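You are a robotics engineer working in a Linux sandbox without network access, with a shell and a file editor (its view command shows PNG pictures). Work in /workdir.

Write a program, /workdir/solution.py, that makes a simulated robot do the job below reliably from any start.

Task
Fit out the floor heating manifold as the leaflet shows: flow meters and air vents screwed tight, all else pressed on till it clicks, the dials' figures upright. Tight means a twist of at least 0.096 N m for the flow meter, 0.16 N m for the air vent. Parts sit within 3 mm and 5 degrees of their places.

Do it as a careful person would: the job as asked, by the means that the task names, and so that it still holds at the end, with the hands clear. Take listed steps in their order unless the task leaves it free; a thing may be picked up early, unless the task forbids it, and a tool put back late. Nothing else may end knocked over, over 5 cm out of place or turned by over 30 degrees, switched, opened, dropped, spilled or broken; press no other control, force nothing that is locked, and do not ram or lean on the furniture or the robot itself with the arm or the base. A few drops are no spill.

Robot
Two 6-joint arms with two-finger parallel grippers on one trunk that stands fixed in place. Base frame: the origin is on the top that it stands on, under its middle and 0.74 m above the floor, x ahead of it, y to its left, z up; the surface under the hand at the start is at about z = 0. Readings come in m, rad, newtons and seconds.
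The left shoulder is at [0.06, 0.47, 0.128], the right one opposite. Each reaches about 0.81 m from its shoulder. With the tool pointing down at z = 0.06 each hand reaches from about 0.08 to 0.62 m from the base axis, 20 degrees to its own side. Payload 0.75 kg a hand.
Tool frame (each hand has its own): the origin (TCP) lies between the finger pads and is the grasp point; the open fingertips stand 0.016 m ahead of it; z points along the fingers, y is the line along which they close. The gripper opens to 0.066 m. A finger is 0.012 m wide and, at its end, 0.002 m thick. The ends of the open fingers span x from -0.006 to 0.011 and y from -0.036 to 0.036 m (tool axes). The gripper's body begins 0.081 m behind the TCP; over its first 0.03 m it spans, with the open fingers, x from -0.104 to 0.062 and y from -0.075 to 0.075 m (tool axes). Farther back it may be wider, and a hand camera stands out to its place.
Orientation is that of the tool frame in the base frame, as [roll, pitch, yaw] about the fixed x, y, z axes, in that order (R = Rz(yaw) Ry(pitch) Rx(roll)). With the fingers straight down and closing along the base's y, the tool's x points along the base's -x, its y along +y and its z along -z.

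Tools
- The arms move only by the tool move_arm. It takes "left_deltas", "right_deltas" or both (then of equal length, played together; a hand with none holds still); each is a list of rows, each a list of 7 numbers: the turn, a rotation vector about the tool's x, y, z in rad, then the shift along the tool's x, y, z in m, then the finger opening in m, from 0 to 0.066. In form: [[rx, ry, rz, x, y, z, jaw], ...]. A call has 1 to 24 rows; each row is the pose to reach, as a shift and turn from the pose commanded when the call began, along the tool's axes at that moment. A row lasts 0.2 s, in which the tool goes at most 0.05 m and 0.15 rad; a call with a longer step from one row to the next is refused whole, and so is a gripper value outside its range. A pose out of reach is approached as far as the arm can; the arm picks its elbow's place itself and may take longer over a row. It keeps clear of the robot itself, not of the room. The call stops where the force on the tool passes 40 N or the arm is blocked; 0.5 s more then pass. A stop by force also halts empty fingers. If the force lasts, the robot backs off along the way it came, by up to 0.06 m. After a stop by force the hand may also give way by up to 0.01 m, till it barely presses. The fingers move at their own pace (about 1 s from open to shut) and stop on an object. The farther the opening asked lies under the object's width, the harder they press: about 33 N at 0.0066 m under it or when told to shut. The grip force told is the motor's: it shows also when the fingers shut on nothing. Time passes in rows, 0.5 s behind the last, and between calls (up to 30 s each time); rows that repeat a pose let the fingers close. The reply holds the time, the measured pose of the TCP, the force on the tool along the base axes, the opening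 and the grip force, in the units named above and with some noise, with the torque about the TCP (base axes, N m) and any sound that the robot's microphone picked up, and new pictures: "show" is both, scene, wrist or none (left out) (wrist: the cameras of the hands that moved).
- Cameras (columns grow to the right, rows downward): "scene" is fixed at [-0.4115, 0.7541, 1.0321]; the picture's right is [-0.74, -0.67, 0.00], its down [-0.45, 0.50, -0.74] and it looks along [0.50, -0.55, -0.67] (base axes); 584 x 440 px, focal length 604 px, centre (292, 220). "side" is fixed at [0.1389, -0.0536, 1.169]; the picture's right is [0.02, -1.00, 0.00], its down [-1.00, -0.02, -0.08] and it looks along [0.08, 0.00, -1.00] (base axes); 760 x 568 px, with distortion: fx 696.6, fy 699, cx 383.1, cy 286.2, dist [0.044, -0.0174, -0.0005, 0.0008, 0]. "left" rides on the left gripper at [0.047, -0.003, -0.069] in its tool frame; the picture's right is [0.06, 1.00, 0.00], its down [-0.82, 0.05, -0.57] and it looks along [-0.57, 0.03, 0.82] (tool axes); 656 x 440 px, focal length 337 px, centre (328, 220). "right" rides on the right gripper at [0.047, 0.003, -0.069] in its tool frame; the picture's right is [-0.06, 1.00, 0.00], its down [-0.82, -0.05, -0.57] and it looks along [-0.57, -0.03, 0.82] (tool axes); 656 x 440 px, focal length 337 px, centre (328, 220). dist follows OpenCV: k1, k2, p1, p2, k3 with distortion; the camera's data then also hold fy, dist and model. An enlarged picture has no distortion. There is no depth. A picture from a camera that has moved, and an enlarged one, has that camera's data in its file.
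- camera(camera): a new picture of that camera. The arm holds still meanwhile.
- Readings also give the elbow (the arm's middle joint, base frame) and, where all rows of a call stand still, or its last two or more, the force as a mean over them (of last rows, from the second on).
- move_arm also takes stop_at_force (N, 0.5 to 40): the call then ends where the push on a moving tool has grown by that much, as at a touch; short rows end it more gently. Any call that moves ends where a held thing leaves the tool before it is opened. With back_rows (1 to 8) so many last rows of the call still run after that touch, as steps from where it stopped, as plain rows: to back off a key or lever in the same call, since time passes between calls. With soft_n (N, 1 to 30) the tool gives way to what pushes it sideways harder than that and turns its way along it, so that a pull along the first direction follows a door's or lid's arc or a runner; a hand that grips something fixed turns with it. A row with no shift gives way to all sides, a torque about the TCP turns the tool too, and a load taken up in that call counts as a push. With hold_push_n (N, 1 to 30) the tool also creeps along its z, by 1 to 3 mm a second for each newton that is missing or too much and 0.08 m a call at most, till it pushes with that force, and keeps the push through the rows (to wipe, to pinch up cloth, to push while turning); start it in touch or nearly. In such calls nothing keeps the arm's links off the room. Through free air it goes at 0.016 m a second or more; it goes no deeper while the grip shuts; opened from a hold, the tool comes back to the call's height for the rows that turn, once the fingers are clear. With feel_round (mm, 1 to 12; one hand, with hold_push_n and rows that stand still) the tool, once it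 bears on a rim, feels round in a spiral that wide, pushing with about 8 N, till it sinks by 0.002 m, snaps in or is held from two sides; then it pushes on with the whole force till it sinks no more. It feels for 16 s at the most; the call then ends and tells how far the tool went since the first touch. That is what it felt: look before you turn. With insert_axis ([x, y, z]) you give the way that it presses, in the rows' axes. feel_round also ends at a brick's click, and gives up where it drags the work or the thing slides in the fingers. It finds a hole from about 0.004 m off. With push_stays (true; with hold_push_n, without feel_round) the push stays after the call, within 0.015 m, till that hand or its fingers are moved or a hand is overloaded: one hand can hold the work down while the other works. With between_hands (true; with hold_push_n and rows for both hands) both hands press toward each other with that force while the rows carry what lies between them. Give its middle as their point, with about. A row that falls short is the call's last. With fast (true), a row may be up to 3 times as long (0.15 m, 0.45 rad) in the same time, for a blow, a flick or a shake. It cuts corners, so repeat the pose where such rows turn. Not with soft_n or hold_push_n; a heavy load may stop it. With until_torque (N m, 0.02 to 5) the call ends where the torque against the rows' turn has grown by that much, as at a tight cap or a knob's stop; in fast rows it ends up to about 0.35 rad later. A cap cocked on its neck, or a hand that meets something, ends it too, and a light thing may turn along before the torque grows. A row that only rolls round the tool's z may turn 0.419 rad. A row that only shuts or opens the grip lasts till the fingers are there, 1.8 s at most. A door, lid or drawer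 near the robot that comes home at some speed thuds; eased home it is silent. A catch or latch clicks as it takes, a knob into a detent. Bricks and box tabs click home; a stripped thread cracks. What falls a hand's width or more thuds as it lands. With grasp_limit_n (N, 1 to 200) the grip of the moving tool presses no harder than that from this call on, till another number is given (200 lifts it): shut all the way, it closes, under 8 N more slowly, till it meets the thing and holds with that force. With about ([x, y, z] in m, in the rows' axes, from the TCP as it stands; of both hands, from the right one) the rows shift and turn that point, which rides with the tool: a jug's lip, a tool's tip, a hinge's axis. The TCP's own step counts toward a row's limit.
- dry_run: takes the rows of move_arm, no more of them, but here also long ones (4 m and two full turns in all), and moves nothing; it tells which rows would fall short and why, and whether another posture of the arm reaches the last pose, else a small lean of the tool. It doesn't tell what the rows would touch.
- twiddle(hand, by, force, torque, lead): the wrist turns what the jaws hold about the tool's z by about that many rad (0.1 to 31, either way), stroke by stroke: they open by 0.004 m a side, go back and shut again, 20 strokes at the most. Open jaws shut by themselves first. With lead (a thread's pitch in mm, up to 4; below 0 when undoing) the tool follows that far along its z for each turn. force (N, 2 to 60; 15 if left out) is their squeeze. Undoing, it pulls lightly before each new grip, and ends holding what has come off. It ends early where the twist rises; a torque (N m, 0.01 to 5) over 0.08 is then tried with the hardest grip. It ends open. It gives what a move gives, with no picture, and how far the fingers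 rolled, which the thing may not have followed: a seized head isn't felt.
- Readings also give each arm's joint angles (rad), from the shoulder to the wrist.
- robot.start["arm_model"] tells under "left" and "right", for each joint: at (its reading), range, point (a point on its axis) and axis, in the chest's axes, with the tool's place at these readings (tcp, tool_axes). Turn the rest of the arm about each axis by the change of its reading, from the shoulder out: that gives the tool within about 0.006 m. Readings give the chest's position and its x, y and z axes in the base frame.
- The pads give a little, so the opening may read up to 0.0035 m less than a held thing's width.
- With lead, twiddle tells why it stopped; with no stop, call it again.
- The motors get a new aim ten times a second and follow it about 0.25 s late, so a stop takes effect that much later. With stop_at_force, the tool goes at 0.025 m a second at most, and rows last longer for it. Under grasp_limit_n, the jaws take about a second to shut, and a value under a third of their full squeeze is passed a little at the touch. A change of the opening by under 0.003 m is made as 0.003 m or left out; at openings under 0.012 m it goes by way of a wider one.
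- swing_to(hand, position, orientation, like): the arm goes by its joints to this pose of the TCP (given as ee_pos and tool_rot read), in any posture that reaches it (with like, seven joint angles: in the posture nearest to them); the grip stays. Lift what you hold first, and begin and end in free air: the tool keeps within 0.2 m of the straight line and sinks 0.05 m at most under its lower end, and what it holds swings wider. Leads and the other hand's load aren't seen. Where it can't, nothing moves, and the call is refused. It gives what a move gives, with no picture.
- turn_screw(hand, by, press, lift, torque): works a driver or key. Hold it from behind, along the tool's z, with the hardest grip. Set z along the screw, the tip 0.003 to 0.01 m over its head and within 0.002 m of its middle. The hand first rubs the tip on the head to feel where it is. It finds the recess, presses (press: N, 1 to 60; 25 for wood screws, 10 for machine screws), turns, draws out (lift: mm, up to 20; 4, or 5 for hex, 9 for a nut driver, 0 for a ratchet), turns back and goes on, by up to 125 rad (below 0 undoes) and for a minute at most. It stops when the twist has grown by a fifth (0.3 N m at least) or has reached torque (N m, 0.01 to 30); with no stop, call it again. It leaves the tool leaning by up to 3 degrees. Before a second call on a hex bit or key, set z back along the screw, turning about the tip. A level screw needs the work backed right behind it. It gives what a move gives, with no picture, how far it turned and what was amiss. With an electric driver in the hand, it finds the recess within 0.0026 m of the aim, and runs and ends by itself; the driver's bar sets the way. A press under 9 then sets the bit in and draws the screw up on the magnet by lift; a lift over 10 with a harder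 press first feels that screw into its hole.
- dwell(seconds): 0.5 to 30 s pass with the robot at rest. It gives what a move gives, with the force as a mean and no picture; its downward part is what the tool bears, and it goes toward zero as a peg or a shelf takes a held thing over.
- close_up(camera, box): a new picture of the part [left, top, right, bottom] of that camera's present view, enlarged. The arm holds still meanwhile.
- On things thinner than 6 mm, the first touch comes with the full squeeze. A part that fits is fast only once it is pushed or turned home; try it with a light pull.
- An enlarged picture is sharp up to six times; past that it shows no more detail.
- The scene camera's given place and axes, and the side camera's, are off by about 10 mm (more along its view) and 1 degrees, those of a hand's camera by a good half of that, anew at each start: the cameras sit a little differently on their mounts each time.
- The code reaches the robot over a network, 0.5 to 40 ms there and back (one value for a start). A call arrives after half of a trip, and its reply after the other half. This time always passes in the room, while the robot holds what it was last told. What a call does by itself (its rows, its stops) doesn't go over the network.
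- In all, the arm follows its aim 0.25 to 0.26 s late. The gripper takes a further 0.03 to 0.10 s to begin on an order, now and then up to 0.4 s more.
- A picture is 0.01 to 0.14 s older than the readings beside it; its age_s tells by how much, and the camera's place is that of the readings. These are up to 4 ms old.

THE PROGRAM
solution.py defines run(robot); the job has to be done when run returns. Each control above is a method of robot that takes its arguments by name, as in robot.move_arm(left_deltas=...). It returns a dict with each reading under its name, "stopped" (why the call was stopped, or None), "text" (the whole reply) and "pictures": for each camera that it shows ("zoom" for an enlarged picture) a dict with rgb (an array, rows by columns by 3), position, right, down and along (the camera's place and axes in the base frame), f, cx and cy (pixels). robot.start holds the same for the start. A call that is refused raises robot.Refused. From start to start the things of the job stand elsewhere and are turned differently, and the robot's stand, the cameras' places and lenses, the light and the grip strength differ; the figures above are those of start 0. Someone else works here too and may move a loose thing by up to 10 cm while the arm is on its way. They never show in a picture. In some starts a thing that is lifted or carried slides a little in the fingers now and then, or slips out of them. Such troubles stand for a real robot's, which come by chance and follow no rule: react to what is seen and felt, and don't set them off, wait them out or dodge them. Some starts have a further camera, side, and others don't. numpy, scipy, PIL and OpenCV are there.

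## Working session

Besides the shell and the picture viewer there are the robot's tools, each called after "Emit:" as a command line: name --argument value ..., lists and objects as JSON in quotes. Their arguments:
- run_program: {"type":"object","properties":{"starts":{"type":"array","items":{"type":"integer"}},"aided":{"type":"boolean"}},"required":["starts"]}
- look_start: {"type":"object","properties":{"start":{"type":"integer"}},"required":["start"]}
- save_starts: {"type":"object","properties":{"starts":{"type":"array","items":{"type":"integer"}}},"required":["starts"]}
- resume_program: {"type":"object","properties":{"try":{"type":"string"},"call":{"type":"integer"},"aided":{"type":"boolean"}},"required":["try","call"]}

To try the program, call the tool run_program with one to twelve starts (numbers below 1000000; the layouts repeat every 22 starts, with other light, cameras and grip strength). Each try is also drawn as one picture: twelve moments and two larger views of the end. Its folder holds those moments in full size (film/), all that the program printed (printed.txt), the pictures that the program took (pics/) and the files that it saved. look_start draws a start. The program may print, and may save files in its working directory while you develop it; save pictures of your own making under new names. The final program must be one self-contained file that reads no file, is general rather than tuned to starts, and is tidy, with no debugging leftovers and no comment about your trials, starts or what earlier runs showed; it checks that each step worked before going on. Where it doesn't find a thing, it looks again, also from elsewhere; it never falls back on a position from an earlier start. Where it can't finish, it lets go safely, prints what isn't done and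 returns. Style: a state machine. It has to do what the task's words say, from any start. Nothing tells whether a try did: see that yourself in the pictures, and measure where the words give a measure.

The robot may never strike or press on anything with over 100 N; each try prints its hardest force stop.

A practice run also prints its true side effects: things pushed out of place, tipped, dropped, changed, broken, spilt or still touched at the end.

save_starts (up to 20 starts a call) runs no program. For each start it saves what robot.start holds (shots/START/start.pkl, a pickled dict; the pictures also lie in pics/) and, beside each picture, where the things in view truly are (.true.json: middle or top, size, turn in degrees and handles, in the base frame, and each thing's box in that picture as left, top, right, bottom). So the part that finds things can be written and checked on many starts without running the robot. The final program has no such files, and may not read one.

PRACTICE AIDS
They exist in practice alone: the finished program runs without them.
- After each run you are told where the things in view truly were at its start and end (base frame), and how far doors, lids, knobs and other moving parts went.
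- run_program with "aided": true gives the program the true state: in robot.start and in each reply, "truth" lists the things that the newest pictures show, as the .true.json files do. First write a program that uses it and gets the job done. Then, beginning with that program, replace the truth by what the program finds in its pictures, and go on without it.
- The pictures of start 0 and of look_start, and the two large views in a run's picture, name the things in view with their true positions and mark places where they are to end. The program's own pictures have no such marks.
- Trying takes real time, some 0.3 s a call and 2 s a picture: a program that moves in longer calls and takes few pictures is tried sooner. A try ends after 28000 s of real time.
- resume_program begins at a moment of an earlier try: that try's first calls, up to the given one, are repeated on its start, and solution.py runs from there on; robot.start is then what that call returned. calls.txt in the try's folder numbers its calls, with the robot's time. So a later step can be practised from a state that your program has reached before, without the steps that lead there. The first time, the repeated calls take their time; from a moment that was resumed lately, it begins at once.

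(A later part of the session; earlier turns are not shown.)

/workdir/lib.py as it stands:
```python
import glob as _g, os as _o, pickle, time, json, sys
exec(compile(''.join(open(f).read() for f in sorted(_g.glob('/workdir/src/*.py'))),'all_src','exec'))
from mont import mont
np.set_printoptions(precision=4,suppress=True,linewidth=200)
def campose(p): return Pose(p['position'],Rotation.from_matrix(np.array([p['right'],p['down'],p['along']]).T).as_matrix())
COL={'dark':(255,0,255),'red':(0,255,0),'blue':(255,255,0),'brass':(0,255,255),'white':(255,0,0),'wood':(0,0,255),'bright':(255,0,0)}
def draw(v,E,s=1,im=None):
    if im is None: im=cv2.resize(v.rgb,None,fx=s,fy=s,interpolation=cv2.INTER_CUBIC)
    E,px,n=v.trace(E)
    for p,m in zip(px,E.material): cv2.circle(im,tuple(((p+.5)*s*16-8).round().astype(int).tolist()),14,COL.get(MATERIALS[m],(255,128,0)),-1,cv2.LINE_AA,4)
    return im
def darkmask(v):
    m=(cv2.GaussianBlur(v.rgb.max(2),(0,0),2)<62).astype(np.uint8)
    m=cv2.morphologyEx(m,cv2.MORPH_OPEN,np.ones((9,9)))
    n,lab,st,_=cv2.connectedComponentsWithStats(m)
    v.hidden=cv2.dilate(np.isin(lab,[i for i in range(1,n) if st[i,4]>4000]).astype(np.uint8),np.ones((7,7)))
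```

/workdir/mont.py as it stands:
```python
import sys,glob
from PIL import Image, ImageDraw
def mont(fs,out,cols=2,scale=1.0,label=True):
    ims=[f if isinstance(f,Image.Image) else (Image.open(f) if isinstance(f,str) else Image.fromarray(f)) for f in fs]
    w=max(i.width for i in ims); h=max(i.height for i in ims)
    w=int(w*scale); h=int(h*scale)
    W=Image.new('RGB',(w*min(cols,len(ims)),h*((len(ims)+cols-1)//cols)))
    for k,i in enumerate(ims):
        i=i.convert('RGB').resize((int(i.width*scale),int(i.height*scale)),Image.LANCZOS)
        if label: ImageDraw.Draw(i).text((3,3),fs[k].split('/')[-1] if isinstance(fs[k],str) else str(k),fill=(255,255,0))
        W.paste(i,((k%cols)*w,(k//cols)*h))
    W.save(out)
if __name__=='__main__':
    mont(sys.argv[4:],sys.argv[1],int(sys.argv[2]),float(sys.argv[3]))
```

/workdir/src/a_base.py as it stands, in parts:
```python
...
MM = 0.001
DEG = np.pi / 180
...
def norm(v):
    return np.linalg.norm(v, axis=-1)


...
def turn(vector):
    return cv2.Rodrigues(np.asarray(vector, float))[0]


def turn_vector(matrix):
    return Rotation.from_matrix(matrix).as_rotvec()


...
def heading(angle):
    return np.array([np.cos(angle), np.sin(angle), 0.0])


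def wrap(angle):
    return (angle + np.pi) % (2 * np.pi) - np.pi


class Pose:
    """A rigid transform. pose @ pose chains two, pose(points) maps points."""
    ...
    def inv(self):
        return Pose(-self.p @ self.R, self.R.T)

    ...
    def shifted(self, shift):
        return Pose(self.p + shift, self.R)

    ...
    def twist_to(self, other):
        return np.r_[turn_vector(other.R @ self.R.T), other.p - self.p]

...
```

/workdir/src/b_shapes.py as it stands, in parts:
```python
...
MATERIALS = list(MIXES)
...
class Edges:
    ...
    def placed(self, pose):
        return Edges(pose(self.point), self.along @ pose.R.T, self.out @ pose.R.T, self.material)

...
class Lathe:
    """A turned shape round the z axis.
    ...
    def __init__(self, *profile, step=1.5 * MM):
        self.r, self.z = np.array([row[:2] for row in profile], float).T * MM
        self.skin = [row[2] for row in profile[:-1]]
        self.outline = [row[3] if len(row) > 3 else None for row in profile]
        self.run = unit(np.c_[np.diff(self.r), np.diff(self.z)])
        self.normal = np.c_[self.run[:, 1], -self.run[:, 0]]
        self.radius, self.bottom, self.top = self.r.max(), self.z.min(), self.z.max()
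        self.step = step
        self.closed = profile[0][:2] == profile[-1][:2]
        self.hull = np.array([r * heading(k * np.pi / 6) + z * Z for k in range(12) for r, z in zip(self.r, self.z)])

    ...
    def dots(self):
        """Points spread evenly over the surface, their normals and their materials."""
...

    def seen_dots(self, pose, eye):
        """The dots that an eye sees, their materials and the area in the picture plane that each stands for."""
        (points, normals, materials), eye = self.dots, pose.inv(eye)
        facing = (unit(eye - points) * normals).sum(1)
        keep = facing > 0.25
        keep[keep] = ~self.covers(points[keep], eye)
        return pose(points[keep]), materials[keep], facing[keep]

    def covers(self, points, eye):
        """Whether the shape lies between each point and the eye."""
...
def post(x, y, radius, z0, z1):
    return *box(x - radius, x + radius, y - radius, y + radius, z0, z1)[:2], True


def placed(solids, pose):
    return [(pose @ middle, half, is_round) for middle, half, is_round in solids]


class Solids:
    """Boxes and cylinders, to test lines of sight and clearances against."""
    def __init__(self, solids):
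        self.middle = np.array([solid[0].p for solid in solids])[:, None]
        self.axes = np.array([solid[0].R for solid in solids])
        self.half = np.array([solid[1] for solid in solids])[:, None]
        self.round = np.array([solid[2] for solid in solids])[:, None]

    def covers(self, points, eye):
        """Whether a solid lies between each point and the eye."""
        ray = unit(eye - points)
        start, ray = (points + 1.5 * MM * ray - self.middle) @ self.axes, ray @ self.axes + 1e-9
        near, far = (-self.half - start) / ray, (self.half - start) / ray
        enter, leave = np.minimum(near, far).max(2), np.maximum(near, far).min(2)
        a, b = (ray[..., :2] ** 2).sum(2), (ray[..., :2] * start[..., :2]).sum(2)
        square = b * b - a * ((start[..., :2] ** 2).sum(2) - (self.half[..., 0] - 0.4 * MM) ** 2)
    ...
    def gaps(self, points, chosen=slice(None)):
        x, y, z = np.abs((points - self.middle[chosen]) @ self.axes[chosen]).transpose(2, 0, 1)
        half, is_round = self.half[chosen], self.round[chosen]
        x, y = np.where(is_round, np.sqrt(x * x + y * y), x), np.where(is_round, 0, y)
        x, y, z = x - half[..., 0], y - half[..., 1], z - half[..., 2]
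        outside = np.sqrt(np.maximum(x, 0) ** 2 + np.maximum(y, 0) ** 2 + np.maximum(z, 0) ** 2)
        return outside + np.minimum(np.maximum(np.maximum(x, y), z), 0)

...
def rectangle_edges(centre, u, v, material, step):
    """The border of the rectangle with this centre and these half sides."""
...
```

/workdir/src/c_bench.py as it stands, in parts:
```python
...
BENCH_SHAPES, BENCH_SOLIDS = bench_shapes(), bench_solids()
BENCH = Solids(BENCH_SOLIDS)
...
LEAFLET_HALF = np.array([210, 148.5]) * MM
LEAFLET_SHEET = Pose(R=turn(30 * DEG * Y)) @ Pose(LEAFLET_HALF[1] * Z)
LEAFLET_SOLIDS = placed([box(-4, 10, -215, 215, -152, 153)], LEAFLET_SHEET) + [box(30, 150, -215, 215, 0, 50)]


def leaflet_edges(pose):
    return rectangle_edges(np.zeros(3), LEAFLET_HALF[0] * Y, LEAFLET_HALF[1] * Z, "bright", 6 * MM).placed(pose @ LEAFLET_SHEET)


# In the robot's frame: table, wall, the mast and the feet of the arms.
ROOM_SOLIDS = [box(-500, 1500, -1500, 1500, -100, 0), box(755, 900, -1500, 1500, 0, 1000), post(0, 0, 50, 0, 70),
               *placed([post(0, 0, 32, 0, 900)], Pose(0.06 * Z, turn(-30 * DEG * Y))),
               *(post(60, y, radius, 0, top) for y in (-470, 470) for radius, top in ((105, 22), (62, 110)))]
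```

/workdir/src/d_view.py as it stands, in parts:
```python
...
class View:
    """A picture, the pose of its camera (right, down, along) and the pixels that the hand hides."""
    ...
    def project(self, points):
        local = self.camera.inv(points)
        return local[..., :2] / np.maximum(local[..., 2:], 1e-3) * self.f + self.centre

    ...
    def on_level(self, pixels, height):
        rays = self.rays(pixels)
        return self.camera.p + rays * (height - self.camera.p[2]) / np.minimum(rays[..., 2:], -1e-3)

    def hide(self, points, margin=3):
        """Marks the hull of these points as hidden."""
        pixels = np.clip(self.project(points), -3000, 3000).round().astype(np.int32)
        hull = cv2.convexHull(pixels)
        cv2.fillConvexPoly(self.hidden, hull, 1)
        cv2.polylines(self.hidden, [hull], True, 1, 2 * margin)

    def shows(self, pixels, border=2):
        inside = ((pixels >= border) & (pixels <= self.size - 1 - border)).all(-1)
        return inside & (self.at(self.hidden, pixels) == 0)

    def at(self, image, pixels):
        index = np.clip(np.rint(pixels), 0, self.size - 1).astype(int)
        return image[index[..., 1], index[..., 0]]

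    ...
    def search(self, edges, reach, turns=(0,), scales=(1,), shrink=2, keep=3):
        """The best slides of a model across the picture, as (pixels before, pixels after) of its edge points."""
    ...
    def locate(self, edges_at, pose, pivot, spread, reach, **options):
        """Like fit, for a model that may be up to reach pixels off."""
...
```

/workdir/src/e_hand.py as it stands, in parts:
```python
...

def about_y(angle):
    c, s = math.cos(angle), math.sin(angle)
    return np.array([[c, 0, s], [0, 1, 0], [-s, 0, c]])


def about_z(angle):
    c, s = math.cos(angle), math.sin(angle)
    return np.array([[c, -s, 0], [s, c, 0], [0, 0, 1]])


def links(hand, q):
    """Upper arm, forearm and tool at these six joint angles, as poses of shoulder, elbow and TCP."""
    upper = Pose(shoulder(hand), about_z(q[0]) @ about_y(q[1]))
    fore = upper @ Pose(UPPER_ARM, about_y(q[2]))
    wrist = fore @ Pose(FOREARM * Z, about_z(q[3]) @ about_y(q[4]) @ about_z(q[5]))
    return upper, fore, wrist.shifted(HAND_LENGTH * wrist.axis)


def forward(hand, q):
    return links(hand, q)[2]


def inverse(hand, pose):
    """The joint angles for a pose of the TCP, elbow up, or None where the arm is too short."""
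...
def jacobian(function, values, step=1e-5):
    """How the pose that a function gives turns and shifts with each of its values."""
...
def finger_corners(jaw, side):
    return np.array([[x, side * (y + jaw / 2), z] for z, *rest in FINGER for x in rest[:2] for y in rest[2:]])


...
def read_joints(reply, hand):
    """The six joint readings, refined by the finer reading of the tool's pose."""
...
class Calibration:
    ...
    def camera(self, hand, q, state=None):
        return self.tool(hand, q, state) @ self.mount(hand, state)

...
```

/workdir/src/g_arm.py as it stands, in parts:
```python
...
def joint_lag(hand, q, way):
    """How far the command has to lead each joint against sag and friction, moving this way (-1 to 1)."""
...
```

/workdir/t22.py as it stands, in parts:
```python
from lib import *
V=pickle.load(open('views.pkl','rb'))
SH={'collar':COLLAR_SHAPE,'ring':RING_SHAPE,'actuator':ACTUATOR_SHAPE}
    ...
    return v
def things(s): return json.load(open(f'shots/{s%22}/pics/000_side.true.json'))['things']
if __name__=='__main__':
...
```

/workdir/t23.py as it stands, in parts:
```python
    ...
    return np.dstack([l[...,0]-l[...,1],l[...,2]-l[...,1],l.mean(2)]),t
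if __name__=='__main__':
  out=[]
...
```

View /workdir/v/a.png

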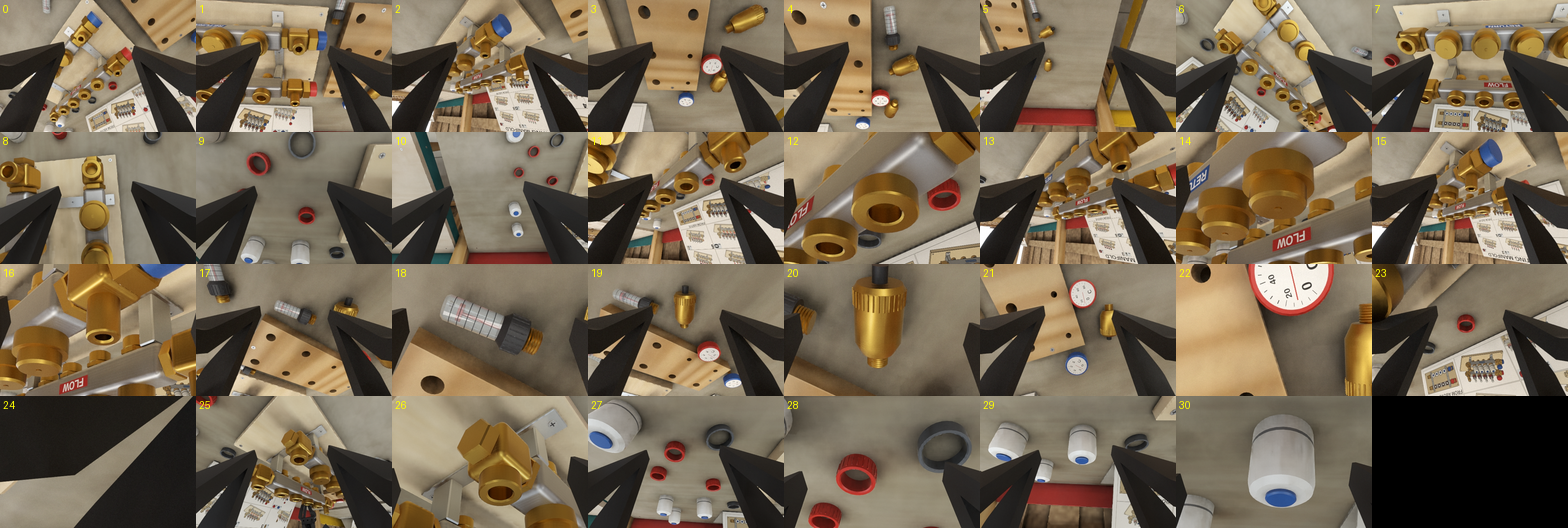

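```bash
cd /workdir; cat > src/c_parts.py <<'E'


# ---------------------------------------------------------------- the loose parts

@dataclass(eq=False)
class Kind:
    name: str
    shape: Lathe
    rests: tuple        # the tilts of its axis at which it can lie on a top, in degrees
    count: int
    body: tuple         # cylinders that hold it: radius, bottom and top in mm
    two_way: bool = False  # whether it is the same upside down

    def at_rest(self, middle, tilt, bearing, level):
        """The pose in which the part lies on a top at this level, with its middle over this point."""
        shape = self.shape
        pose = Pose(R=about_z(bearing) @ about_y(tilt * DEG))
        lowest = (shape.z * np.cos(tilt * DEG) - shape.r * np.sin(tilt * DEG)).min()
        return pose.shifted(np.r_[(middle - pose(shape.middle))[:2], level - lowest])


@dataclass(eq=False)
class Part:
    kind: Kind
    pose: Pose
    doubt: float = 0.0  # how far off the pose may be

    @property
    def middle(self):
        return self.pose(self.kind.shape.middle)

    @property
    def solids(self):
        return placed([post(0, 0, *sizes) for sizes in self.kind.body], self.pose)

    def edges_from(self, eye):
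        return lambda pose: self.kind.shape.edges(pose, eye)


def dial(colour):
    shape = Lathe((0, 0, "brass"), (4, 0, "brass"), (4, 16, colour), (20, 16, colour), (20, 30, colour),
                  (17.5, 30, "white"), (0, 30, None))
    return Kind(f"{colour} dial", shape, (0, 45, 90, 180), 1, ((4, 0, 16), (20, 16, 30)))


METER = Kind("flow meter",
             Lathe((0, 0, "brass"), (7.9, 0, "brass"), (7.9, 9, "dark"), (12, 9, "dark"), (12, 21, "dark"),
                   (8.8, 26.5, "white"), (8.5, 26.5, "white"), (8.5, 59, "white"), (6, 62, "white"), (0, 62, None)),
             (95.5, 0), 4, ((8, 0, 9), (12, 9, 24), (8.5, 24, 62)))
VENT = Kind("air vent",
            Lathe((0, 0, "brass"), (6.9, 0, "brass"), (6.9, 9, "brass"), (11, 9, "brass"), (15, 18, "brass"),
                  (15.3, 50, "brass"), (12, 53, "brass"), (4.5, 53, "dark"), (4.5, 63, "dark"), (0, 63, None)),
            (89.5, 0), 2, ((7, 0, 9), (15.3, 11, 53), (4.5, 53, 63)))
COLLAR = Kind("locking collar",
              Lathe((12.7, 0, "red"), (16.2, 0, "red"), (16.2, 16, "red"), (12.7, 16, "red"), (12.7, 0, None)),
              (0, 90), 4, ((16.5, 0, 16),), two_way=True)
RING = Kind("adapter ring",
            Lathe((15.4, 0, "dark"), (17.9, 0, "dark"), (17.9, 12, "dark"), (15.4, 12, "dark"), (15.4, 0, None)),
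            (0, 90), 4, ((18, 0, 12),), two_way=True)
ACTUATOR = Kind("valve actuator",
                Lathe((0, 9, "white"), (18, 9, "white"), (18, 0, "white"), (22.1, 0, "white"), (22.1, 11, "dark"),
                      (22.1, 13, "white"), (22.1, 42, "white"), (17, 48, "white"), (10, 48, "blue"), (10, 50.5, "blue"),
                      (9, 51.5, "blue"), (0, 51.5, None)),
                (0, 90, 180), 4, ((22, 0, 46), (12, 46, 52)))
RED_DIAL, BLUE_DIAL = dial("red"), dial("blue")
KINDS = (METER, VENT, COLLAR, RING, ACTUATOR, RED_DIAL, BLUE_DIAL)
E
python3 - <<'E'
s=open('/workdir/src/e_hand.py').read()
i=s.index("def about_y"); j=s.index("def links")
blk=s[i:j]; s=s[:i]+s[j:]
open('/workdir/src/e_hand.py','w').write(s)
s=open('/workdir/src/a_base.py').read()
s=s.replace("def turn_vector",blk+"def turn_vector")
open('/workdir/src/a_base.py','w').write(s)
s=open('/workdir/src/b_shapes.py').read()
s=s.replace("        self.step = step\n","        self.middle, self.step = (self.bottom + self.top) / 2 * Z, step\n")
s=s.replace('''        self.round = np.array([solid[2] for solid in solids])[:, None]
''','''        self.round = np.array([solid[2] for solid in solids])[:, None]

    def hulls(self):
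        """For each solid, points whose convex hull it is."""
        corners = np.array([(x, y, z) for x in (-1, 1) for y in (-1, 1) for z in (-1, 1)])
        rims = np.array([heading(k * np.pi / 6) + z * Z for k in range(12) for z in (-1, 1)])
        return [(rims if is_round else corners) * half @ axes.T + middle
                for middle, axes, half, is_round in zip(self.middle, self.axes, self.half, self.round)]
''')
open('/workdir/src/b_shapes.py','w').write(s)
E
cat > src/d_xfind.py <<'E'


# ---------------------------------------------------------------- finding loose parts

# For each material, the mean and the spread of red over green, blue over green and brightness,
# all as logarithms and against the colour of the table ("bright").
COLOURS = np.array([
    [(-0.03, 0.07, -1.10), (0.055, 0.07, 0.38)],
    [(0.80, -0.06, -0.90), (0.24, 0.12, 0.50)],
    [(-0.45, 0.50, -0.30), (0.18, 0.18, 0.45)],
    [(0.20, -0.65, -0.45), (0.12, 0.22, 0.50)],
    [(-0.03, 0.085, 0.15), (0.04, 0.035, 0.30)],
    [(0.08, -0.17, 0.15), (0.055, 0.08, 0.25)],
    [(0.00, -0.01, -0.10), (0.025, 0.025, 0.28)]], np.float32)
WOOD, TABLE = MATERIALS.index("wood"), MATERIALS.index("bright")
TOPS = ((0.0, None), (BOARD_TOP * MM, Solids(BENCH_SOLIDS[:1])), (BLOCK_TOP * MM, Solids(BENCH_SOLIDS[1:2])))


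class Finder:
    """Finds loose parts in one view: by their colours first, and then by their edges."""

    def __init__(self, view, standing, on_table):
        """standing: the solids that are no loose parts. on_table(points): whether they lie where parts can be."""
        self.view, self.eye, self.standing = view, view.camera.p, Solids(standing)
        hand = view.hidden.copy()
        for hull in self.standing.hulls()[2:]:
            view.hide(hull, 2)
        self.blocked = view.hidden > 0
        for hull in self.standing.hulls()[:2]:
            view.hide(hull, 1)
        bare, view.hidden = view.hidden == 0, hand
        pixels = np.stack(np.meshgrid(*map(np.arange, view.size)), -1)[::4, ::4]
        ground = cv2.resize(on_table(view.on_level(pixels, 0)).astype(np.uint8), view.size) > 0
        smooth = cv2.GaussianBlur(view.rgb.astype(np.float32), (0, 0), 0.8)
        table = bare & ground if (bare & ground).sum() > 5000 else hand == 0
        logs = np.log((smooth + 8) / (np.median(smooth[table][::7], 0) + 8))
        colour = logs @ np.float32([[1, 0, 1 / 3], [-1, -1, 1 / 3], [0, 1, 1 / 3]])
        odds = np.array([(1 + (((colour - mean) / spread) ** 2).sum(2) / 6) ** -4.5 / spread.prod() ** 0.7
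                         for mean, spread in COLOURS])
        self.odds = odds / odds.sum(0)
        self.seeds = (self.odds[WOOD] + self.odds[TABLE] < 0.3) & ground & ~self.blocked

    def colour_match(self, part):
        """The share of the part that is in sight, and the share of that which has the part's colours."""
        points, materials, areas = part.kind.shape.seen_dots(part.pose, self.eye)
        pixels = self.view.project(points)
        seen = self.view.shows(pixels) & ~self.standing.covers(points, self.eye)
        odds = self.view.at(self.odds.transpose(1, 2, 0), pixels)[np.arange(len(points)), materials]
        return (areas * seen).sum() / (areas.sum() + 1e-9), (areas * seen * odds).sum() / ((areas * seen).sum() + 1e-9)

    def refine(self, part, reaches=(6, 3)):
        """The part moved onto its edges and how well it fits (0 to 1), or None where it is not seen."""
        def edges_at(pose):
            edges = part.kind.shape.edges(pose, self.eye)
            return edges[~self.standing.covers(edges.point, self.eye)]

        spread = np.diag([0.02, 0.02, 0.12, 4 * MM, 4 * MM, 1.5 * MM])
        fit = self.view.fit(edges_at, part.pose, part.middle, spread, reaches)
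        found = Part(part.kind, fit.pose)
        in_sight, match = self.colour_match(found)
        if in_sight < 0.35 or match < 0.5 or fit.share < 0.45 or match + fit.share < 1.2:
            return None
        found.doubt = norm(found.middle - self.eye) ** 2 * 0.05 / in_sight ** 2
        return found, match * fit.share * in_sight ** 0.3

    def claim(self, part):
        """Takes the part's pixels out of the search."""
        outline = cv2.convexHull(self.view.project(part.pose(part.kind.shape.hull)).round().astype(np.int32))
        mask = cv2.fillConvexPoly(np.zeros(self.seeds.shape, np.uint8), outline, 1)
        self.blocked |= mask > 0
        self.seeds &= cv2.dilate(mask, np.ones((7, 7))) == 0

    def guesses(self, seed, kinds):
        """The kinds and poses that best explain the colours round a pixel."""
        view, margin = self.view, 200
        evidence = np.where(self.blocked, 0, 1.7 * self.odds[:WOOD] - 0.7 + 0.5 * self.odds[WOOD])
        evidence = np.pad(evidence, ((0, 0), (margin, margin), (margin, margin)))
        steps = np.arange(-27, 28, 3) * MM
        shifts = np.array([(x, y, 0) for x in steps for y in steps if math.hypot(x, y) < 28 * MM])
        material, guesses = self.odds[:WOOD, seed[1], seed[0]].argmax(), []
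        for kind in kinds:
            if MATERIALS[material] not in kind.shape.skin:
                continue
            for tilt in kind.rests:
                middle = view.on_level(seed, kind.at_rest(Z, tilt, 0, 0)(kind.shape.middle)[2])
                slides = np.rint(view.project(middle + shifts) - view.project(middle)).astype(int)
                best = (0, kind, None)
                for bearing in np.arange(0, 180 if kind.two_way else 360, 18 if tilt % 180 else 360) * DEG:
                    pose = kind.at_rest(middle, tilt, bearing, 0)
                    points, materials, areas = kind.shape.seen_dots(pose, self.eye, 2)
                    pixels = np.rint(view.project(points)).astype(int) + slides[:, None] + margin
                    pixels = np.clip(pixels, 0, view.size + 2 * margin - 1)
                    scores = evidence[materials, pixels[..., 1], pixels[..., 0]] @ areas
                    if scores.max() > best[0]:
                        best = (scores.max(), kind, pose.shifted(shifts[scores.argmax()]))
                guesses.append(best)
        guesses.sort(key=lambda guess: -guess[0])
        return [Part(kind, pose) for score, kind, pose in guesses[:3] if score > max(3, 0.6 * guesses[0][0])]

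    def on_tops(self, part):
        """The part as it would seem the same to the camera on each top where it could lie."""
        ray = part.middle - self.eye
        for level, top in TOPS:
            there = Part(part.kind, part.pose.shifted(ray * level / ray[2]))
            carried = top is None or top.gaps(np.r_[there.middle[:2], 0][None]).min() < 0
            if carried and self.standing.gaps(there.pose(part.kind.shape.dots[0][::5])).min() > -6 * MM:
                yield there

    def new_parts(self, kinds):
        """The parts of these kinds among the pixels not yet claimed."""
        parts = []
        for _ in range(24):
            thick = cv2.GaussianBlur(self.seeds.astype(np.float32), (0, 0), 3) * self.seeds
            seed = np.array(np.unravel_index(thick.argmax(), thick.shape))[::-1]
            if thick.max() < 0.4:
                break
            found = [self.refine(there) for guess in self.guesses(seed, kinds) for there in self.on_tops(guess)]
            found = max(filter(None, found), key=lambda result: result[1], default=None)
            if found:
                parts.append(found[0])
                self.claim(found[0])
            radius = (4 if found else 14) * MM * self.view.f / norm(self.view.on_level(seed, 0.02) - self.eye)
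            self.seeds &= cv2.circle(np.ones(thick.shape, np.uint8), seed.tolist(), int(radius) + 1, 0, -1) > 0
        return parts
E
python3 - <<'E'
s=open('/workdir/src/b_shapes.py').read()
s=s.replace('''    def seen_dots(self, pose, eye):
        """The dots that an eye sees, their materials and the area in the picture plane that each stands for."""
        (points, normals, materials), eye = self.dots, pose.inv(eye)
''','''    def seen_dots(self, pose, eye, every=1):
        """The dots that an eye sees, their materials and how squarely each of them faces it."""
        (points, normals, materials), eye = (column[::every] for column in self.dots), pose.inv(eye)
''')
open('/workdir/src/b_shapes.py','w').write(s)
s=open('/workdir/src/d_view.py').read()
s=s.replace('''        pixels = np.clip(self.project(points), -3000, 3000).round().astype(np.int32)
        hull = cv2.convexHull(pixels)
''','''        depth = self.camera.inv(points)[:, 2] - 0.02
        ahead, behind = depth > 0, depth <= 0
        if not ahead.any():
            return
        share = (depth[ahead, None] / (depth[ahead, None] - depth[behind]))[..., None]
        cuts = points[ahead, None] + share * (points[behind] - points[ahead, None])
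        hull = cv2.convexHull(self.project(np.r_[points[ahead], cuts.reshape(-1, 3)]).round().astype(np.int32))
''')
open('/workdir/src/d_view.py','w').write(s)
E
cat > t25.py <<'E'
from lib import *
V=pickle.load(open('views.pkl','rb'))
def mk(d):
    v=View(d['pic'],Pose(*d['cam']))
    T=Pose(*d['tool'])
    for k in(-1,1): v.hide(T(finger_corners(d['jaw'],k)),4)
    return v
def things(s): return json.load(open(f'shots/{s%22}/pics/000_side.true.json'))['things']
if __name__=='__main__':
  out=[]
  for s in range(1,7):
    D=[d for d in V if d['s']==s]; b=D[-1]['bench']; B=Pose(b[:3],about_z(b[3])); P0=Pose([.56-b[0],0,0]); print(s)
    for d in D[3:20]+D[23:]:
        if d['share']<.7: continue
        v=mk(d)
        if v.shows(v.project(leaflet_edges(P0).point)).mean()<.3: continue
        def ed(P):
            E=leaflet_edges(P); return E[~BENCH.covers(E.point,v.camera.p)]
        f=v.locate(ed,P0,P0.p,np.diag([.01,.01,.1,.05,.04,.001]),120,turns=(-.1,0,.1),scales=(.85,1,1.15),shrink=3)
        print('  %.2f'%f.share,f.count,tw:=Pose().twist_to(f.pose)*np.r_[[1/DEG]*3,[1e3]*3]); out.append(draw(v,leaflet_edges(f.pose)))
  mont(out[::max(1,len(out)//12)][:12],'v/a.png',4,.6)
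E
python3 t25.py | head -60
```

```text
1
  0.40 127 [  -1.5087   -1.6008    0.7793  217.5082 -336.6042    3.6003]
  0.85 122 [ -0.4813  -1.3822  -0.127  236.9802  -7.1195   4.2418]
  0.71 125 [ -0.8048  -2.3521  -0.4995 289.9178 -26.9384   6.073 ]
2
3
  0.83 110 [  3.1031   0.6528   2.093  227.2929 -31.1382  -2.2414]
  0.96 107 [  0.654   -0.0422   0.6283 224.2802   3.0566   0.7669]
  0.94 87 [ -1.4092  -2.1737  -2.6684 391.0819   6.2117   5.1587]
  0.99 111 [  0.7102  -0.2903   0.8259 225.069    1.3977   0.7301]
4
  1.00 93 [  5.1881   2.1696   4.6838 244.8702 -15.9157  -4.3635]
  0.82 112 [  0.1573  -1.8567   0.8283 256.9764  16.4438   2.4611]
  1.00 88 [  0.809   -0.2814   2.3511 241.7078  15.0764   2.4958]
  1.00 87 [  0.6866  -0.3062   1.946  239.8953  14.013    3.4257]
5
  0.73 77 [ -1.1612   0.3309   1.3218 314.4929 -83.9426   1.1346]
  1.00 42 [  0.5681   0.3099   7.5326 220.6411 -37.3132  -0.5627]
6
```

View /workdir/v/a.png

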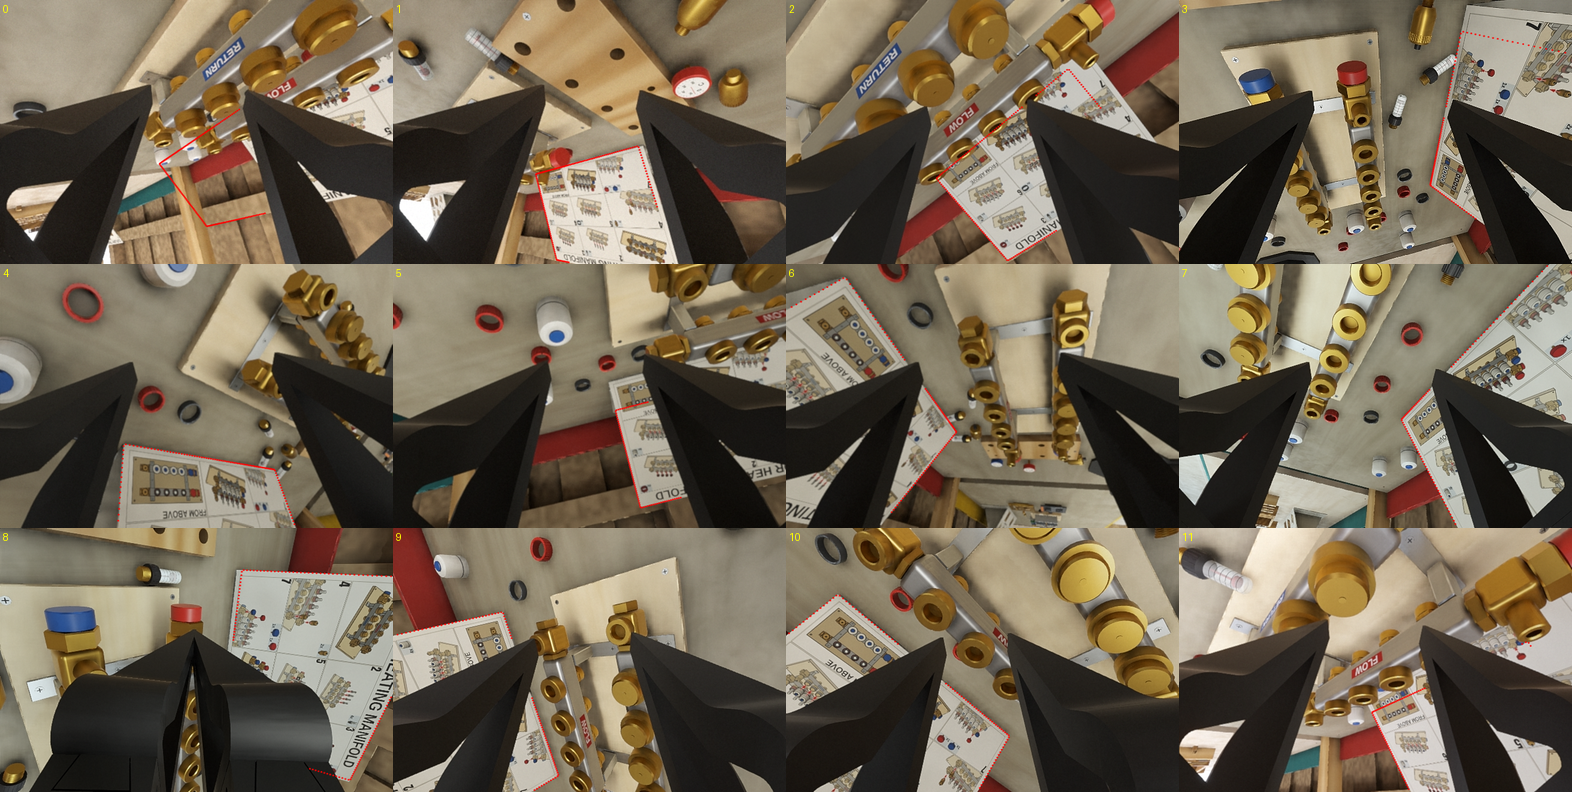

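```bash
cd /workdir; python3 - <<'E'
s=open('src/c_bench.py').read()
i=s.index("def leaflet_edges"); j=s.index("# In the robot's frame")
s=s[:i]+'''LEAFLET_BORDER = rectangle_edges(np.zeros(3), LEAFLET_HALF[0] * Y, LEAFLET_HALF[1] * Z, "bright", 16 * MM).placed(LEAFLET_SHEET)

'''+s[j:]
s=s.replace("[box(30, 150, -215, 215, 0, 50)]\n\n\n","[box(30, 150, -215, 215, 0, 50)]\n")
open('src/c_bench.py','w').write(s)
s=open('src/d_xfind.py').read()
s+='''

def find_leaflet(views):
    """The leaflet's pose, as the one at which its border is most clearly brighter inside than outside."""
    def votes(poses):
        total = np.zeros(len(poses))
        sides = [np.array([pose(LEAFLET_BORDER.point + side * LEAFLET_BORDER.out) for pose in poses]) for side in (-gap, gap)]
        for view in views:
            hand = view.hidden.copy()
            for hull in BENCH.hulls():
                view.hide(hull, 2)
            inside, outside = (view.project(side) for side in sides)
            grey = cv2.GaussianBlur(view.smooth[..., 2], (0, 0), 1.0)
            step = np.clip(view.at(grey, inside) - view.at(grey, outside), -0.12, 0.12) - 0.03
            total += (step * view.shows(inside) * view.shows(outside)).sum(1)
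            view.hidden = hand
        return total

    best, span = np.array([0.24, 0, 0]), np.array([0.09, 0.1, 10 * DEG])
    for counts, gap in (((21, 23, 11), 7 * MM), ((9, 9, 9), 3 * MM)):
        grid = np.stack(np.meshgrid(*map(np.linspace, best - span, best + span, counts)), -1).reshape(-1, 3)
        scores = votes([Pose([x, y, 0], about_z(angle)) for x, y, angle in grid])
        best, span = grid[scores.argmax()], 2.4 * span / (np.array(counts) - 1)
    return Pose([*best[:2], 0], about_z(best[2])), scores.max()
'''
open('src/d_xfind.py','w').write(s)
E
cat > t26.py <<'E'
from t25 import *
LF={}
for s in range(1,7):
    D=[d for d in V if d['s']==s]; b=D[-1]['bench']; D=[d for d in D[3:20]+D[23:] if d['share']>.7]
    for k in range(3):
        t0=time.time(); P,sc=find_leaflet([mk(d) for d in D[k::3]]); print(s,Pose().twist_to(P)[2:5]*[1/DEG,1e3,1e3],'%.1f'%sc,'%.1fs'%(time.time()-t0))
    P,sc=find_leaflet([mk(d) for d in D]); LF[s]=(P.p,P.R)
pickle.dump(LF,open('leaflets.pkl','wb'))
E
python3 t26.py
cat > t27.py <<'E'
from t25 import *
LF=pickle.load(open('leaflets.pkl','rb'))
from collections import Counter
C=Counter(); out=[]; bad=[]; T=[]; err=[]
for s in map(int,sys.argv[1:]):
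    D=[d for d in V if d['s']==s]; b=D[-1]['bench']; B=Pose(b[:3],about_z(b[3])); D=[d for d in D[3:20]+D[23:] if d['share']>.7]
    st=BENCH_SOLIDS+placed(ROOM_SOLIDS[1:],B.inv)+placed(LEAFLET_SOLIDS,Pose(*LF[s]))
    def on_table(p):
        q=B(p); return (q[...,0]>-.08)&(q[...,0]<.74)&(np.abs(q[...,1])<.72)
    for d in D:
        v=mk(d); t0=time.time(); F=Finder(v,st,on_table); ps=F.new_parts(KINDS); T.append(time.time()-t0)
        im=v.rgb.copy(); flag=False
        for p in ps:
            im=draw(v,p.kind.shape.edges(p.pose,v.camera.p),1,im); px=v.project(p.middle).astype(int)
            tr=[norm(B.inv(t['centre'])[:2]-p.middle[:2]) for t in things(s) if t['name']==p.kind.name]
            ok=not tr or min(tr)<.015
            if tr and ok: err.append(min(tr))
            C[p.kind.name,ok]+=1
            cv2.putText(im,p.kind.name.split()[0 if 'dial' in p.kind.name else 1][:3],tuple(px.tolist()),0,.5,(255,255,255) if ok else (255,0,0),1); flag|=not ok
        for t in things(s):
            c=B.inv(t['centre']); pts=c+.012*np.r_[np.eye(3)[:2],-np.eye(3)[:2]]
            if v.shows(v.project(pts)).all() and not F.standing.covers(pts,v.camera.p).any() and norm(c-v.camera.p)<.42:
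                hit=any(p.kind.name==t['name'] and norm(p.middle[:2]-c[:2])<.015 for p in ps); C['seen',t['name'],hit]+=1
                if not hit: cv2.circle(im,tuple(v.project(c).astype(int).tolist()),25,(255,255,0),2); flag=True
        (bad if flag else out).append(im)
for k in sorted(C,key=str): print(k,C[k])
print('time',np.mean(T),np.max(T),'err',np.percentile(err,[50,90,99])*1e3,len(bad),len(out))
mont(out[::max(1,len(out)//9)][:9],'v/a.png',3,.8)
if bad: mont(bad[:9],'v/b.png',3,.8)
E
python3 t27.py 1 2 3
```

```text
1 [ -1.4    231.       3.6364] 7.1 1.0s
1 [ -2.     239.1      0.9091] 6.5 0.9s
1 [ -3.2    236.4      3.6364] 9.0 0.9s
2 [  0.4    228.3     46.3636] 5.4 0.8s
2 [  0.     234.6     60.9091] 4.5 0.8s
2 [  0.4    228.3     45.4545] 7.8 0.8s
3 [  0.     228.3     -5.4545] 8.8 0.8s
3 [ -0.6 224.7   0. ] 8.5 0.8s
3 [  0.6 224.7   0. ] 8.1 0.8s
4 [  0.8    242.7     14.5455] 11.8 1.0s
4 [  0.8    242.7     14.5455] 10.2 0.9s
4 [  0.8    240.      17.2727] 15.1 0.9s
5 [  5.4    213.     -15.4545] 7.1 1.0s
5 [  6.     215.7    -18.1818] 5.0 1.0s
5 [  6.4    218.4    -20.9091] 7.4 0.9s
6 [  1.2    245.4     -2.7273] 3.8 0.9s
6 [ -0.6    242.7     -5.4545] 4.3 0.8s
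6 [  0.6    243.6     -2.7273] 3.1 0.8s
('adapter ring', np.False_) 5
('adapter ring', np.True_) 44
('air vent', True) 35
('blue dial', True) 19
('flow meter', np.False_) 11
('flow meter', np.True_) 82
('locking collar', np.False_) 1
('locking collar', np.True_) 58
('red dial', True) 24
('seen', 'adapter ring', False) 5
('seen', 'adapter ring', True) 14
('seen', 'flow meter', False) 1
('seen', 'flow meter', True) 49
('seen', 'locking collar', True) 21
('seen', 'valve actuator', False) 2
('seen', 'valve actuator', True) 9
('valve actuator', np.False_) 18
('valve actuator', np.True_) 40
time 2.1798157333045878 3.2790262699127197 err [ 3.2642 13.4543 14.721 ] 27 66
```

View /workdir/v/b.png

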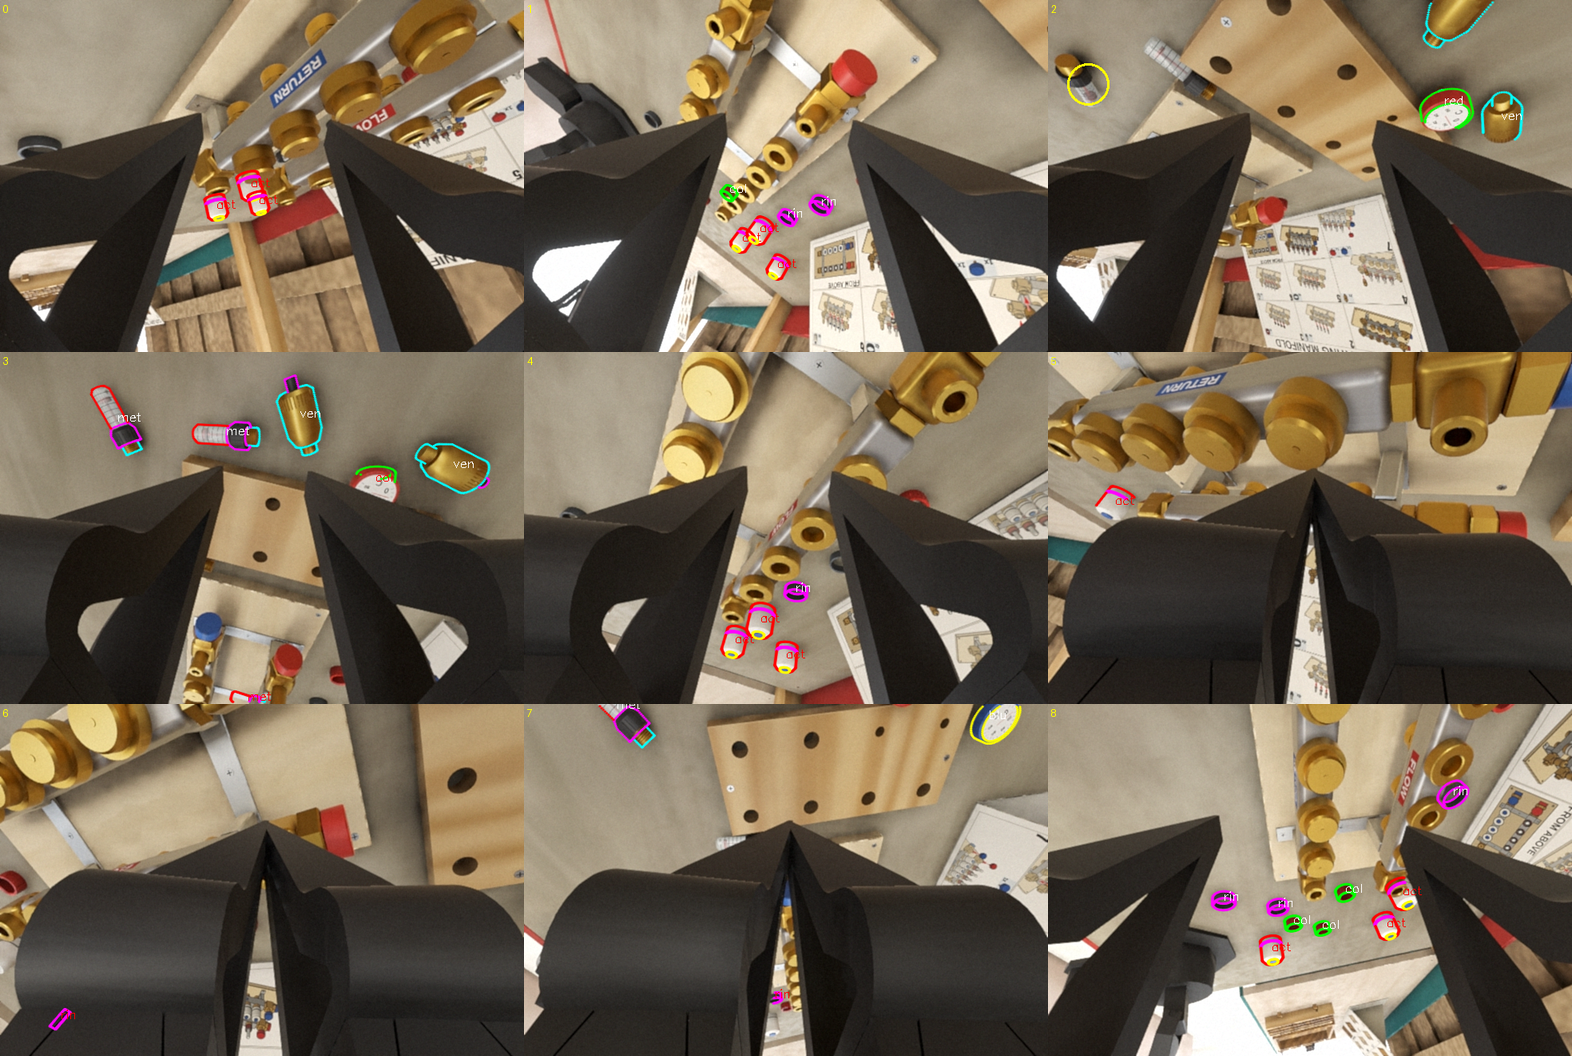

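```bash
cd /workdir; cat > t28.py <<'E'
from lib import *
for run,h in (('011_start1','right'),('014_start3','left'),('012_start3','left')):
    start,log=pickle.load(open(f'runs/{run}/log.pkl','rb')); cmd=None; D=[]
    for name,k,r in log:
        if name=='swing_to': cmd=Pose(k['position'],Rotation.from_euler('xyz',k['orientation']).as_matrix())
        elif name=='move_arm' and cmd is not None:
            row=k[h+'_deltas'][-1]; cmd=cmd@Pose(row[3:6],turn(row[:3]))
            if r['stopped'] or len(k)>1: cmd=None; continue
        elif name=='twiddle': cmd=None; continue
        else: continue
        q=read_joints(r,h); aim=inverse(h,cmd); J=jacobian(lambda a: forward(h,a),q)
        tau=J.T@np.r_[r[h+'_ft_torque'],r[h+'_ft_force']]
        D.append((wrap(aim-q)-joint_lag(h,q,0),tau))
    D=np.array(D); print(run,len(D))
    for j in range(6):
        x,y=D[:,1,j],D[:,0,j]; ok=np.abs(y)<.1; c=np.polyfit(x[ok],y[ok],1); print('  ',j,(c*1e3).round(2),'tau range',x.min().round(2),x.max().round(2),'res',(np.std(y[ok]-np.polyval(c,x[ok]))*1e3).round(2))
print(log[-3][2]['text'])
E
python3 t28.py; grep -E "heard|stopped" runs/011_start1/dev.txt | cut -c1-500
```

```text
011_start1 57
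   0 [-1.78 -0.51] tau range -0.43 0.52 res 2.44
   1 [-3.29  3.67] tau range -11.97 1.28 res 7.14
   2 [-3.6   2.75] tau range -5.91 1.77 res 5.68
   3 [-5.18 -1.44] tau range -0.18 0.5 res 2.49
   4 [-7.38 -2.88] tau range -1.23 2.25 res 6.23
   5 [-15.99   0.34] tau range -0.04 0.07 res 3.88
014_start3 32
   0 [-1.72  1.89] tau range -1.84 1.38 res 3.55
   1 [-5.17  2.01] tau range -4.83 1.54 res 9.88
   2 [-7.41  1.02] tau range -1.77 1.72 res 3.79
   3 [-13.49  -2.14] tau range -1.61 0.59 res 6.13
   4 [-1.73 -3.31] tau range -1.5 2.92 res 5.53
   5 [-14.79   3.05] tau range -0.09 0.12 res 7.12
012_start3 41
   0 [-0.56  0.73] tau range -1.45 1.28 res 3.57
   1 [-5.7   2.07] tau range -4.94 1.51 res 10.72
   2 [-5.77  0.96] tau range -2.04 1.73 res 5.3
   3 [-8.59  0.03] tau range -1.43 0.47 res 5.14
   4 [-0.05 -1.66] tau range -1.45 1.79 res 5.27
   5 [-46.99   0.82] tau range -0.22 0.08 res 5.5
taken
32.3 r go [ 0.6 -0.4  0.  -0.4  0.  10.1] at [-50.5 -71.5 113.2] F [-4.9 -5.6 21.6] T [-0.33, 0.25, -0.05] jaw 0.0344 33.3 ['heard: snap']
60.2 r go [ 0.7 -0.4  0.  -1.   0.   7.9] at [-51.5 -61.7 145.5] F [-1.9 -3.5 19.5] T [-0.58, 0.53, 0.04] jaw 0.0408 33.0 ['heard: snap']
```

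```bash
cd /workdir; cat >> t28.py <<'E'
start,log=pickle.load(open(f'runs/011_start1/log.pkl','rb')); h='right'; cmd=None
for name,k,r in log:
    if name=='swing_to': cmd=Pose(k['position'],Rotation.from_euler('xyz',k['orientation']).as_matrix())
    elif name=='move_arm' and cmd is not None:
        row=k[h+'_deltas'][-1]; cmd=cmd@Pose(row[3:6],turn(row[:3]))
    else: continue
    q=read_joints(r,h); aim=inverse(h,cmd); J=jacobian(lambda a: forward(h,a),q)
    tau=J.T@np.r_[r[h+'_ft_torque'],r[h+'_ft_force']]
    if 24<r['clock']<34 or 54<r['clock']<62: print(r['clock'],((wrap(aim-q)-joint_lag(h,q,0))*1e3).round(1),(-tau).round(2),r[h+'_ft_force'])
E
python3 t28.py | tail -26
```

```text
   5 [-46.99   0.82] tau range -0.22 0.08 res 5.5
taken
24.3 [-0.1 14.2  8.3 -2.2 -4.6  4.3] [-0.1   0.92  0.94 -0.04  0.16  0.02] [0.5, 1.0, 2.4]
25.0 [-0.2 15.1  8.9 -2.2 -6.7  1.8] [ 0.06  0.75  0.58  0.   -0.05  0.01] [0.3, 0.1, 2.1]
25.8 [-0.4 14.2  7.9 -2.2 -3.5 -0.7] [ 0.24  0.41  0.66  0.08  0.17 -0.01] [1.3, 0.8, 1.3]
26.5 [-0.6 11.   8.8 -2.6 -6.9 -0.1] [-0.21  0.46  0.07 -0.12 -0.27 -0.03] [-0.9, -0.3, 1.4]
27.2 [-0.7  5.2  9.2 -2.7 -4.7  0.4] [-0.25  0.19  0.71 -0.15  0.35 -0.03] [0.7, 2.1, 0.6]
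27.9 [-0.3 12.2  7.  -2.8 -2.1  1.3] [ 0.06  0.25 -0.01  0.02 -0.12 -0.01] [-0.3, -0.6, 0.6]
28.7 [-0.2 14.1  7.  -2.4 -8.2  1.9] [-0.35  1.31  0.5  -0.16 -0.32  0.02] [-1.5, -0.7, 3.3]
29.4 [-0.2 17.6 12.9 -1.7 -9.9  1.3] [-0.26  4.97  2.77 -0.19 -0.56  0.  ] [-1.9, -1.6, 12.4]
30.1 [ -0.1  20.5  15.4  -2.4 -13.8   1.2] [-0.08  6.26  3.63 -0.12 -0.57 -0.01] [-1.7, -2.0, 15.5]
30.9 [ -0.1  25.   16.   -2.7 -14.1   1.5] [-0.31  6.69  3.28 -0.22 -1.05 -0.02] [-3.5, -3.5, 16.7]
31.6 [ -0.2  29.8  15.6  -2.1 -15.7   1.6] [-0.16  8.06  3.79 -0.17 -1.4  -0.03] [-4.2, -5.0, 20.2]
32.3 [ -0.4  31.8  16.9  -2.1 -19.5   1.8] [-0.22  8.57  3.88 -0.27 -1.61 -0.07] [-4.9, -5.6, 21.6]
33.5 [-0.3  0.6  0.2  0.4 -0.4 -3. ] [0.27 0.15 0.75 0.   0.36 0.03] [2.0, 1.5, 0.6]
54.3 [  4.   12.2 -11.   -6.2   9.1   7.3] [ 0.05 -0.73 -1.69  0.06 -0.79  0.01] [-2.4, -3.6, -2.3]
55.0 [-0.5  4.9  7.7 -2.2 -0.3  3. ] [-0.16  0.65  0.65 -0.21  0.05 -0.05] [0.1, 0.9, 1.9]
55.7 [-1.9  3.4  8.2 -0.8 -0.  -1.4] [0.18 0.43 0.78 0.05 0.27 0.  ] [1.4, 1.2, 1.4]
56.5 [-1.6  9.1  4.8 -1.5  2.2 -1.7] [-0.13  0.82  0.91 -0.15  0.13 -0.01] [0.5, 1.2, 2.4]
57.2 [-1.5 13.5  1.4 -1.5  1.2 -1.2] [-0.45  1.09  0.3  -0.28 -0.4   0.01] [-1.8, -0.8, 2.7]
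57.9 [-1.7 17.5 11.5 -1.5 -6.5 -1.2] [-0.08  5.5   3.62 -0.1  -0.4  -0.05] [-0.8, -0.7, 13.9]
58.7 [-1.9 22.9 10.5 -1.3 -4.5 -1.3] [ 0.12  5.17  3.39  0.   -0.3  -0.03] [-0.5, -1.1, 12.8]
59.5 [-1.8 26.2 12.5 -2.  -8.4 -1.1] [-0.39  6.53  4.42 -0.25 -0.37 -0.03] [-1.3, -0.2, 16.5]
60.2 [ -1.5  28.8  12.8  -3.3 -11.3  -0.4] [ 0.16  7.63  4.33 -0.17 -1.15 -0.01] [-1.9, -3.5, 19.5]
60.9 [ -1.   30.7  16.4  -4.  -16.9   0.4] [ 0.06  8.16  4.23 -0.31 -1.5  -0.03] [-3.1, -4.8, 20.7]
61.6 [ -0.5  32.7  20.5  -4.9 -21.4   1.1] [-0.12  9.31  4.55 -0.38 -1.88 -0.04] [-4.5, -6.0, 23.5]
```

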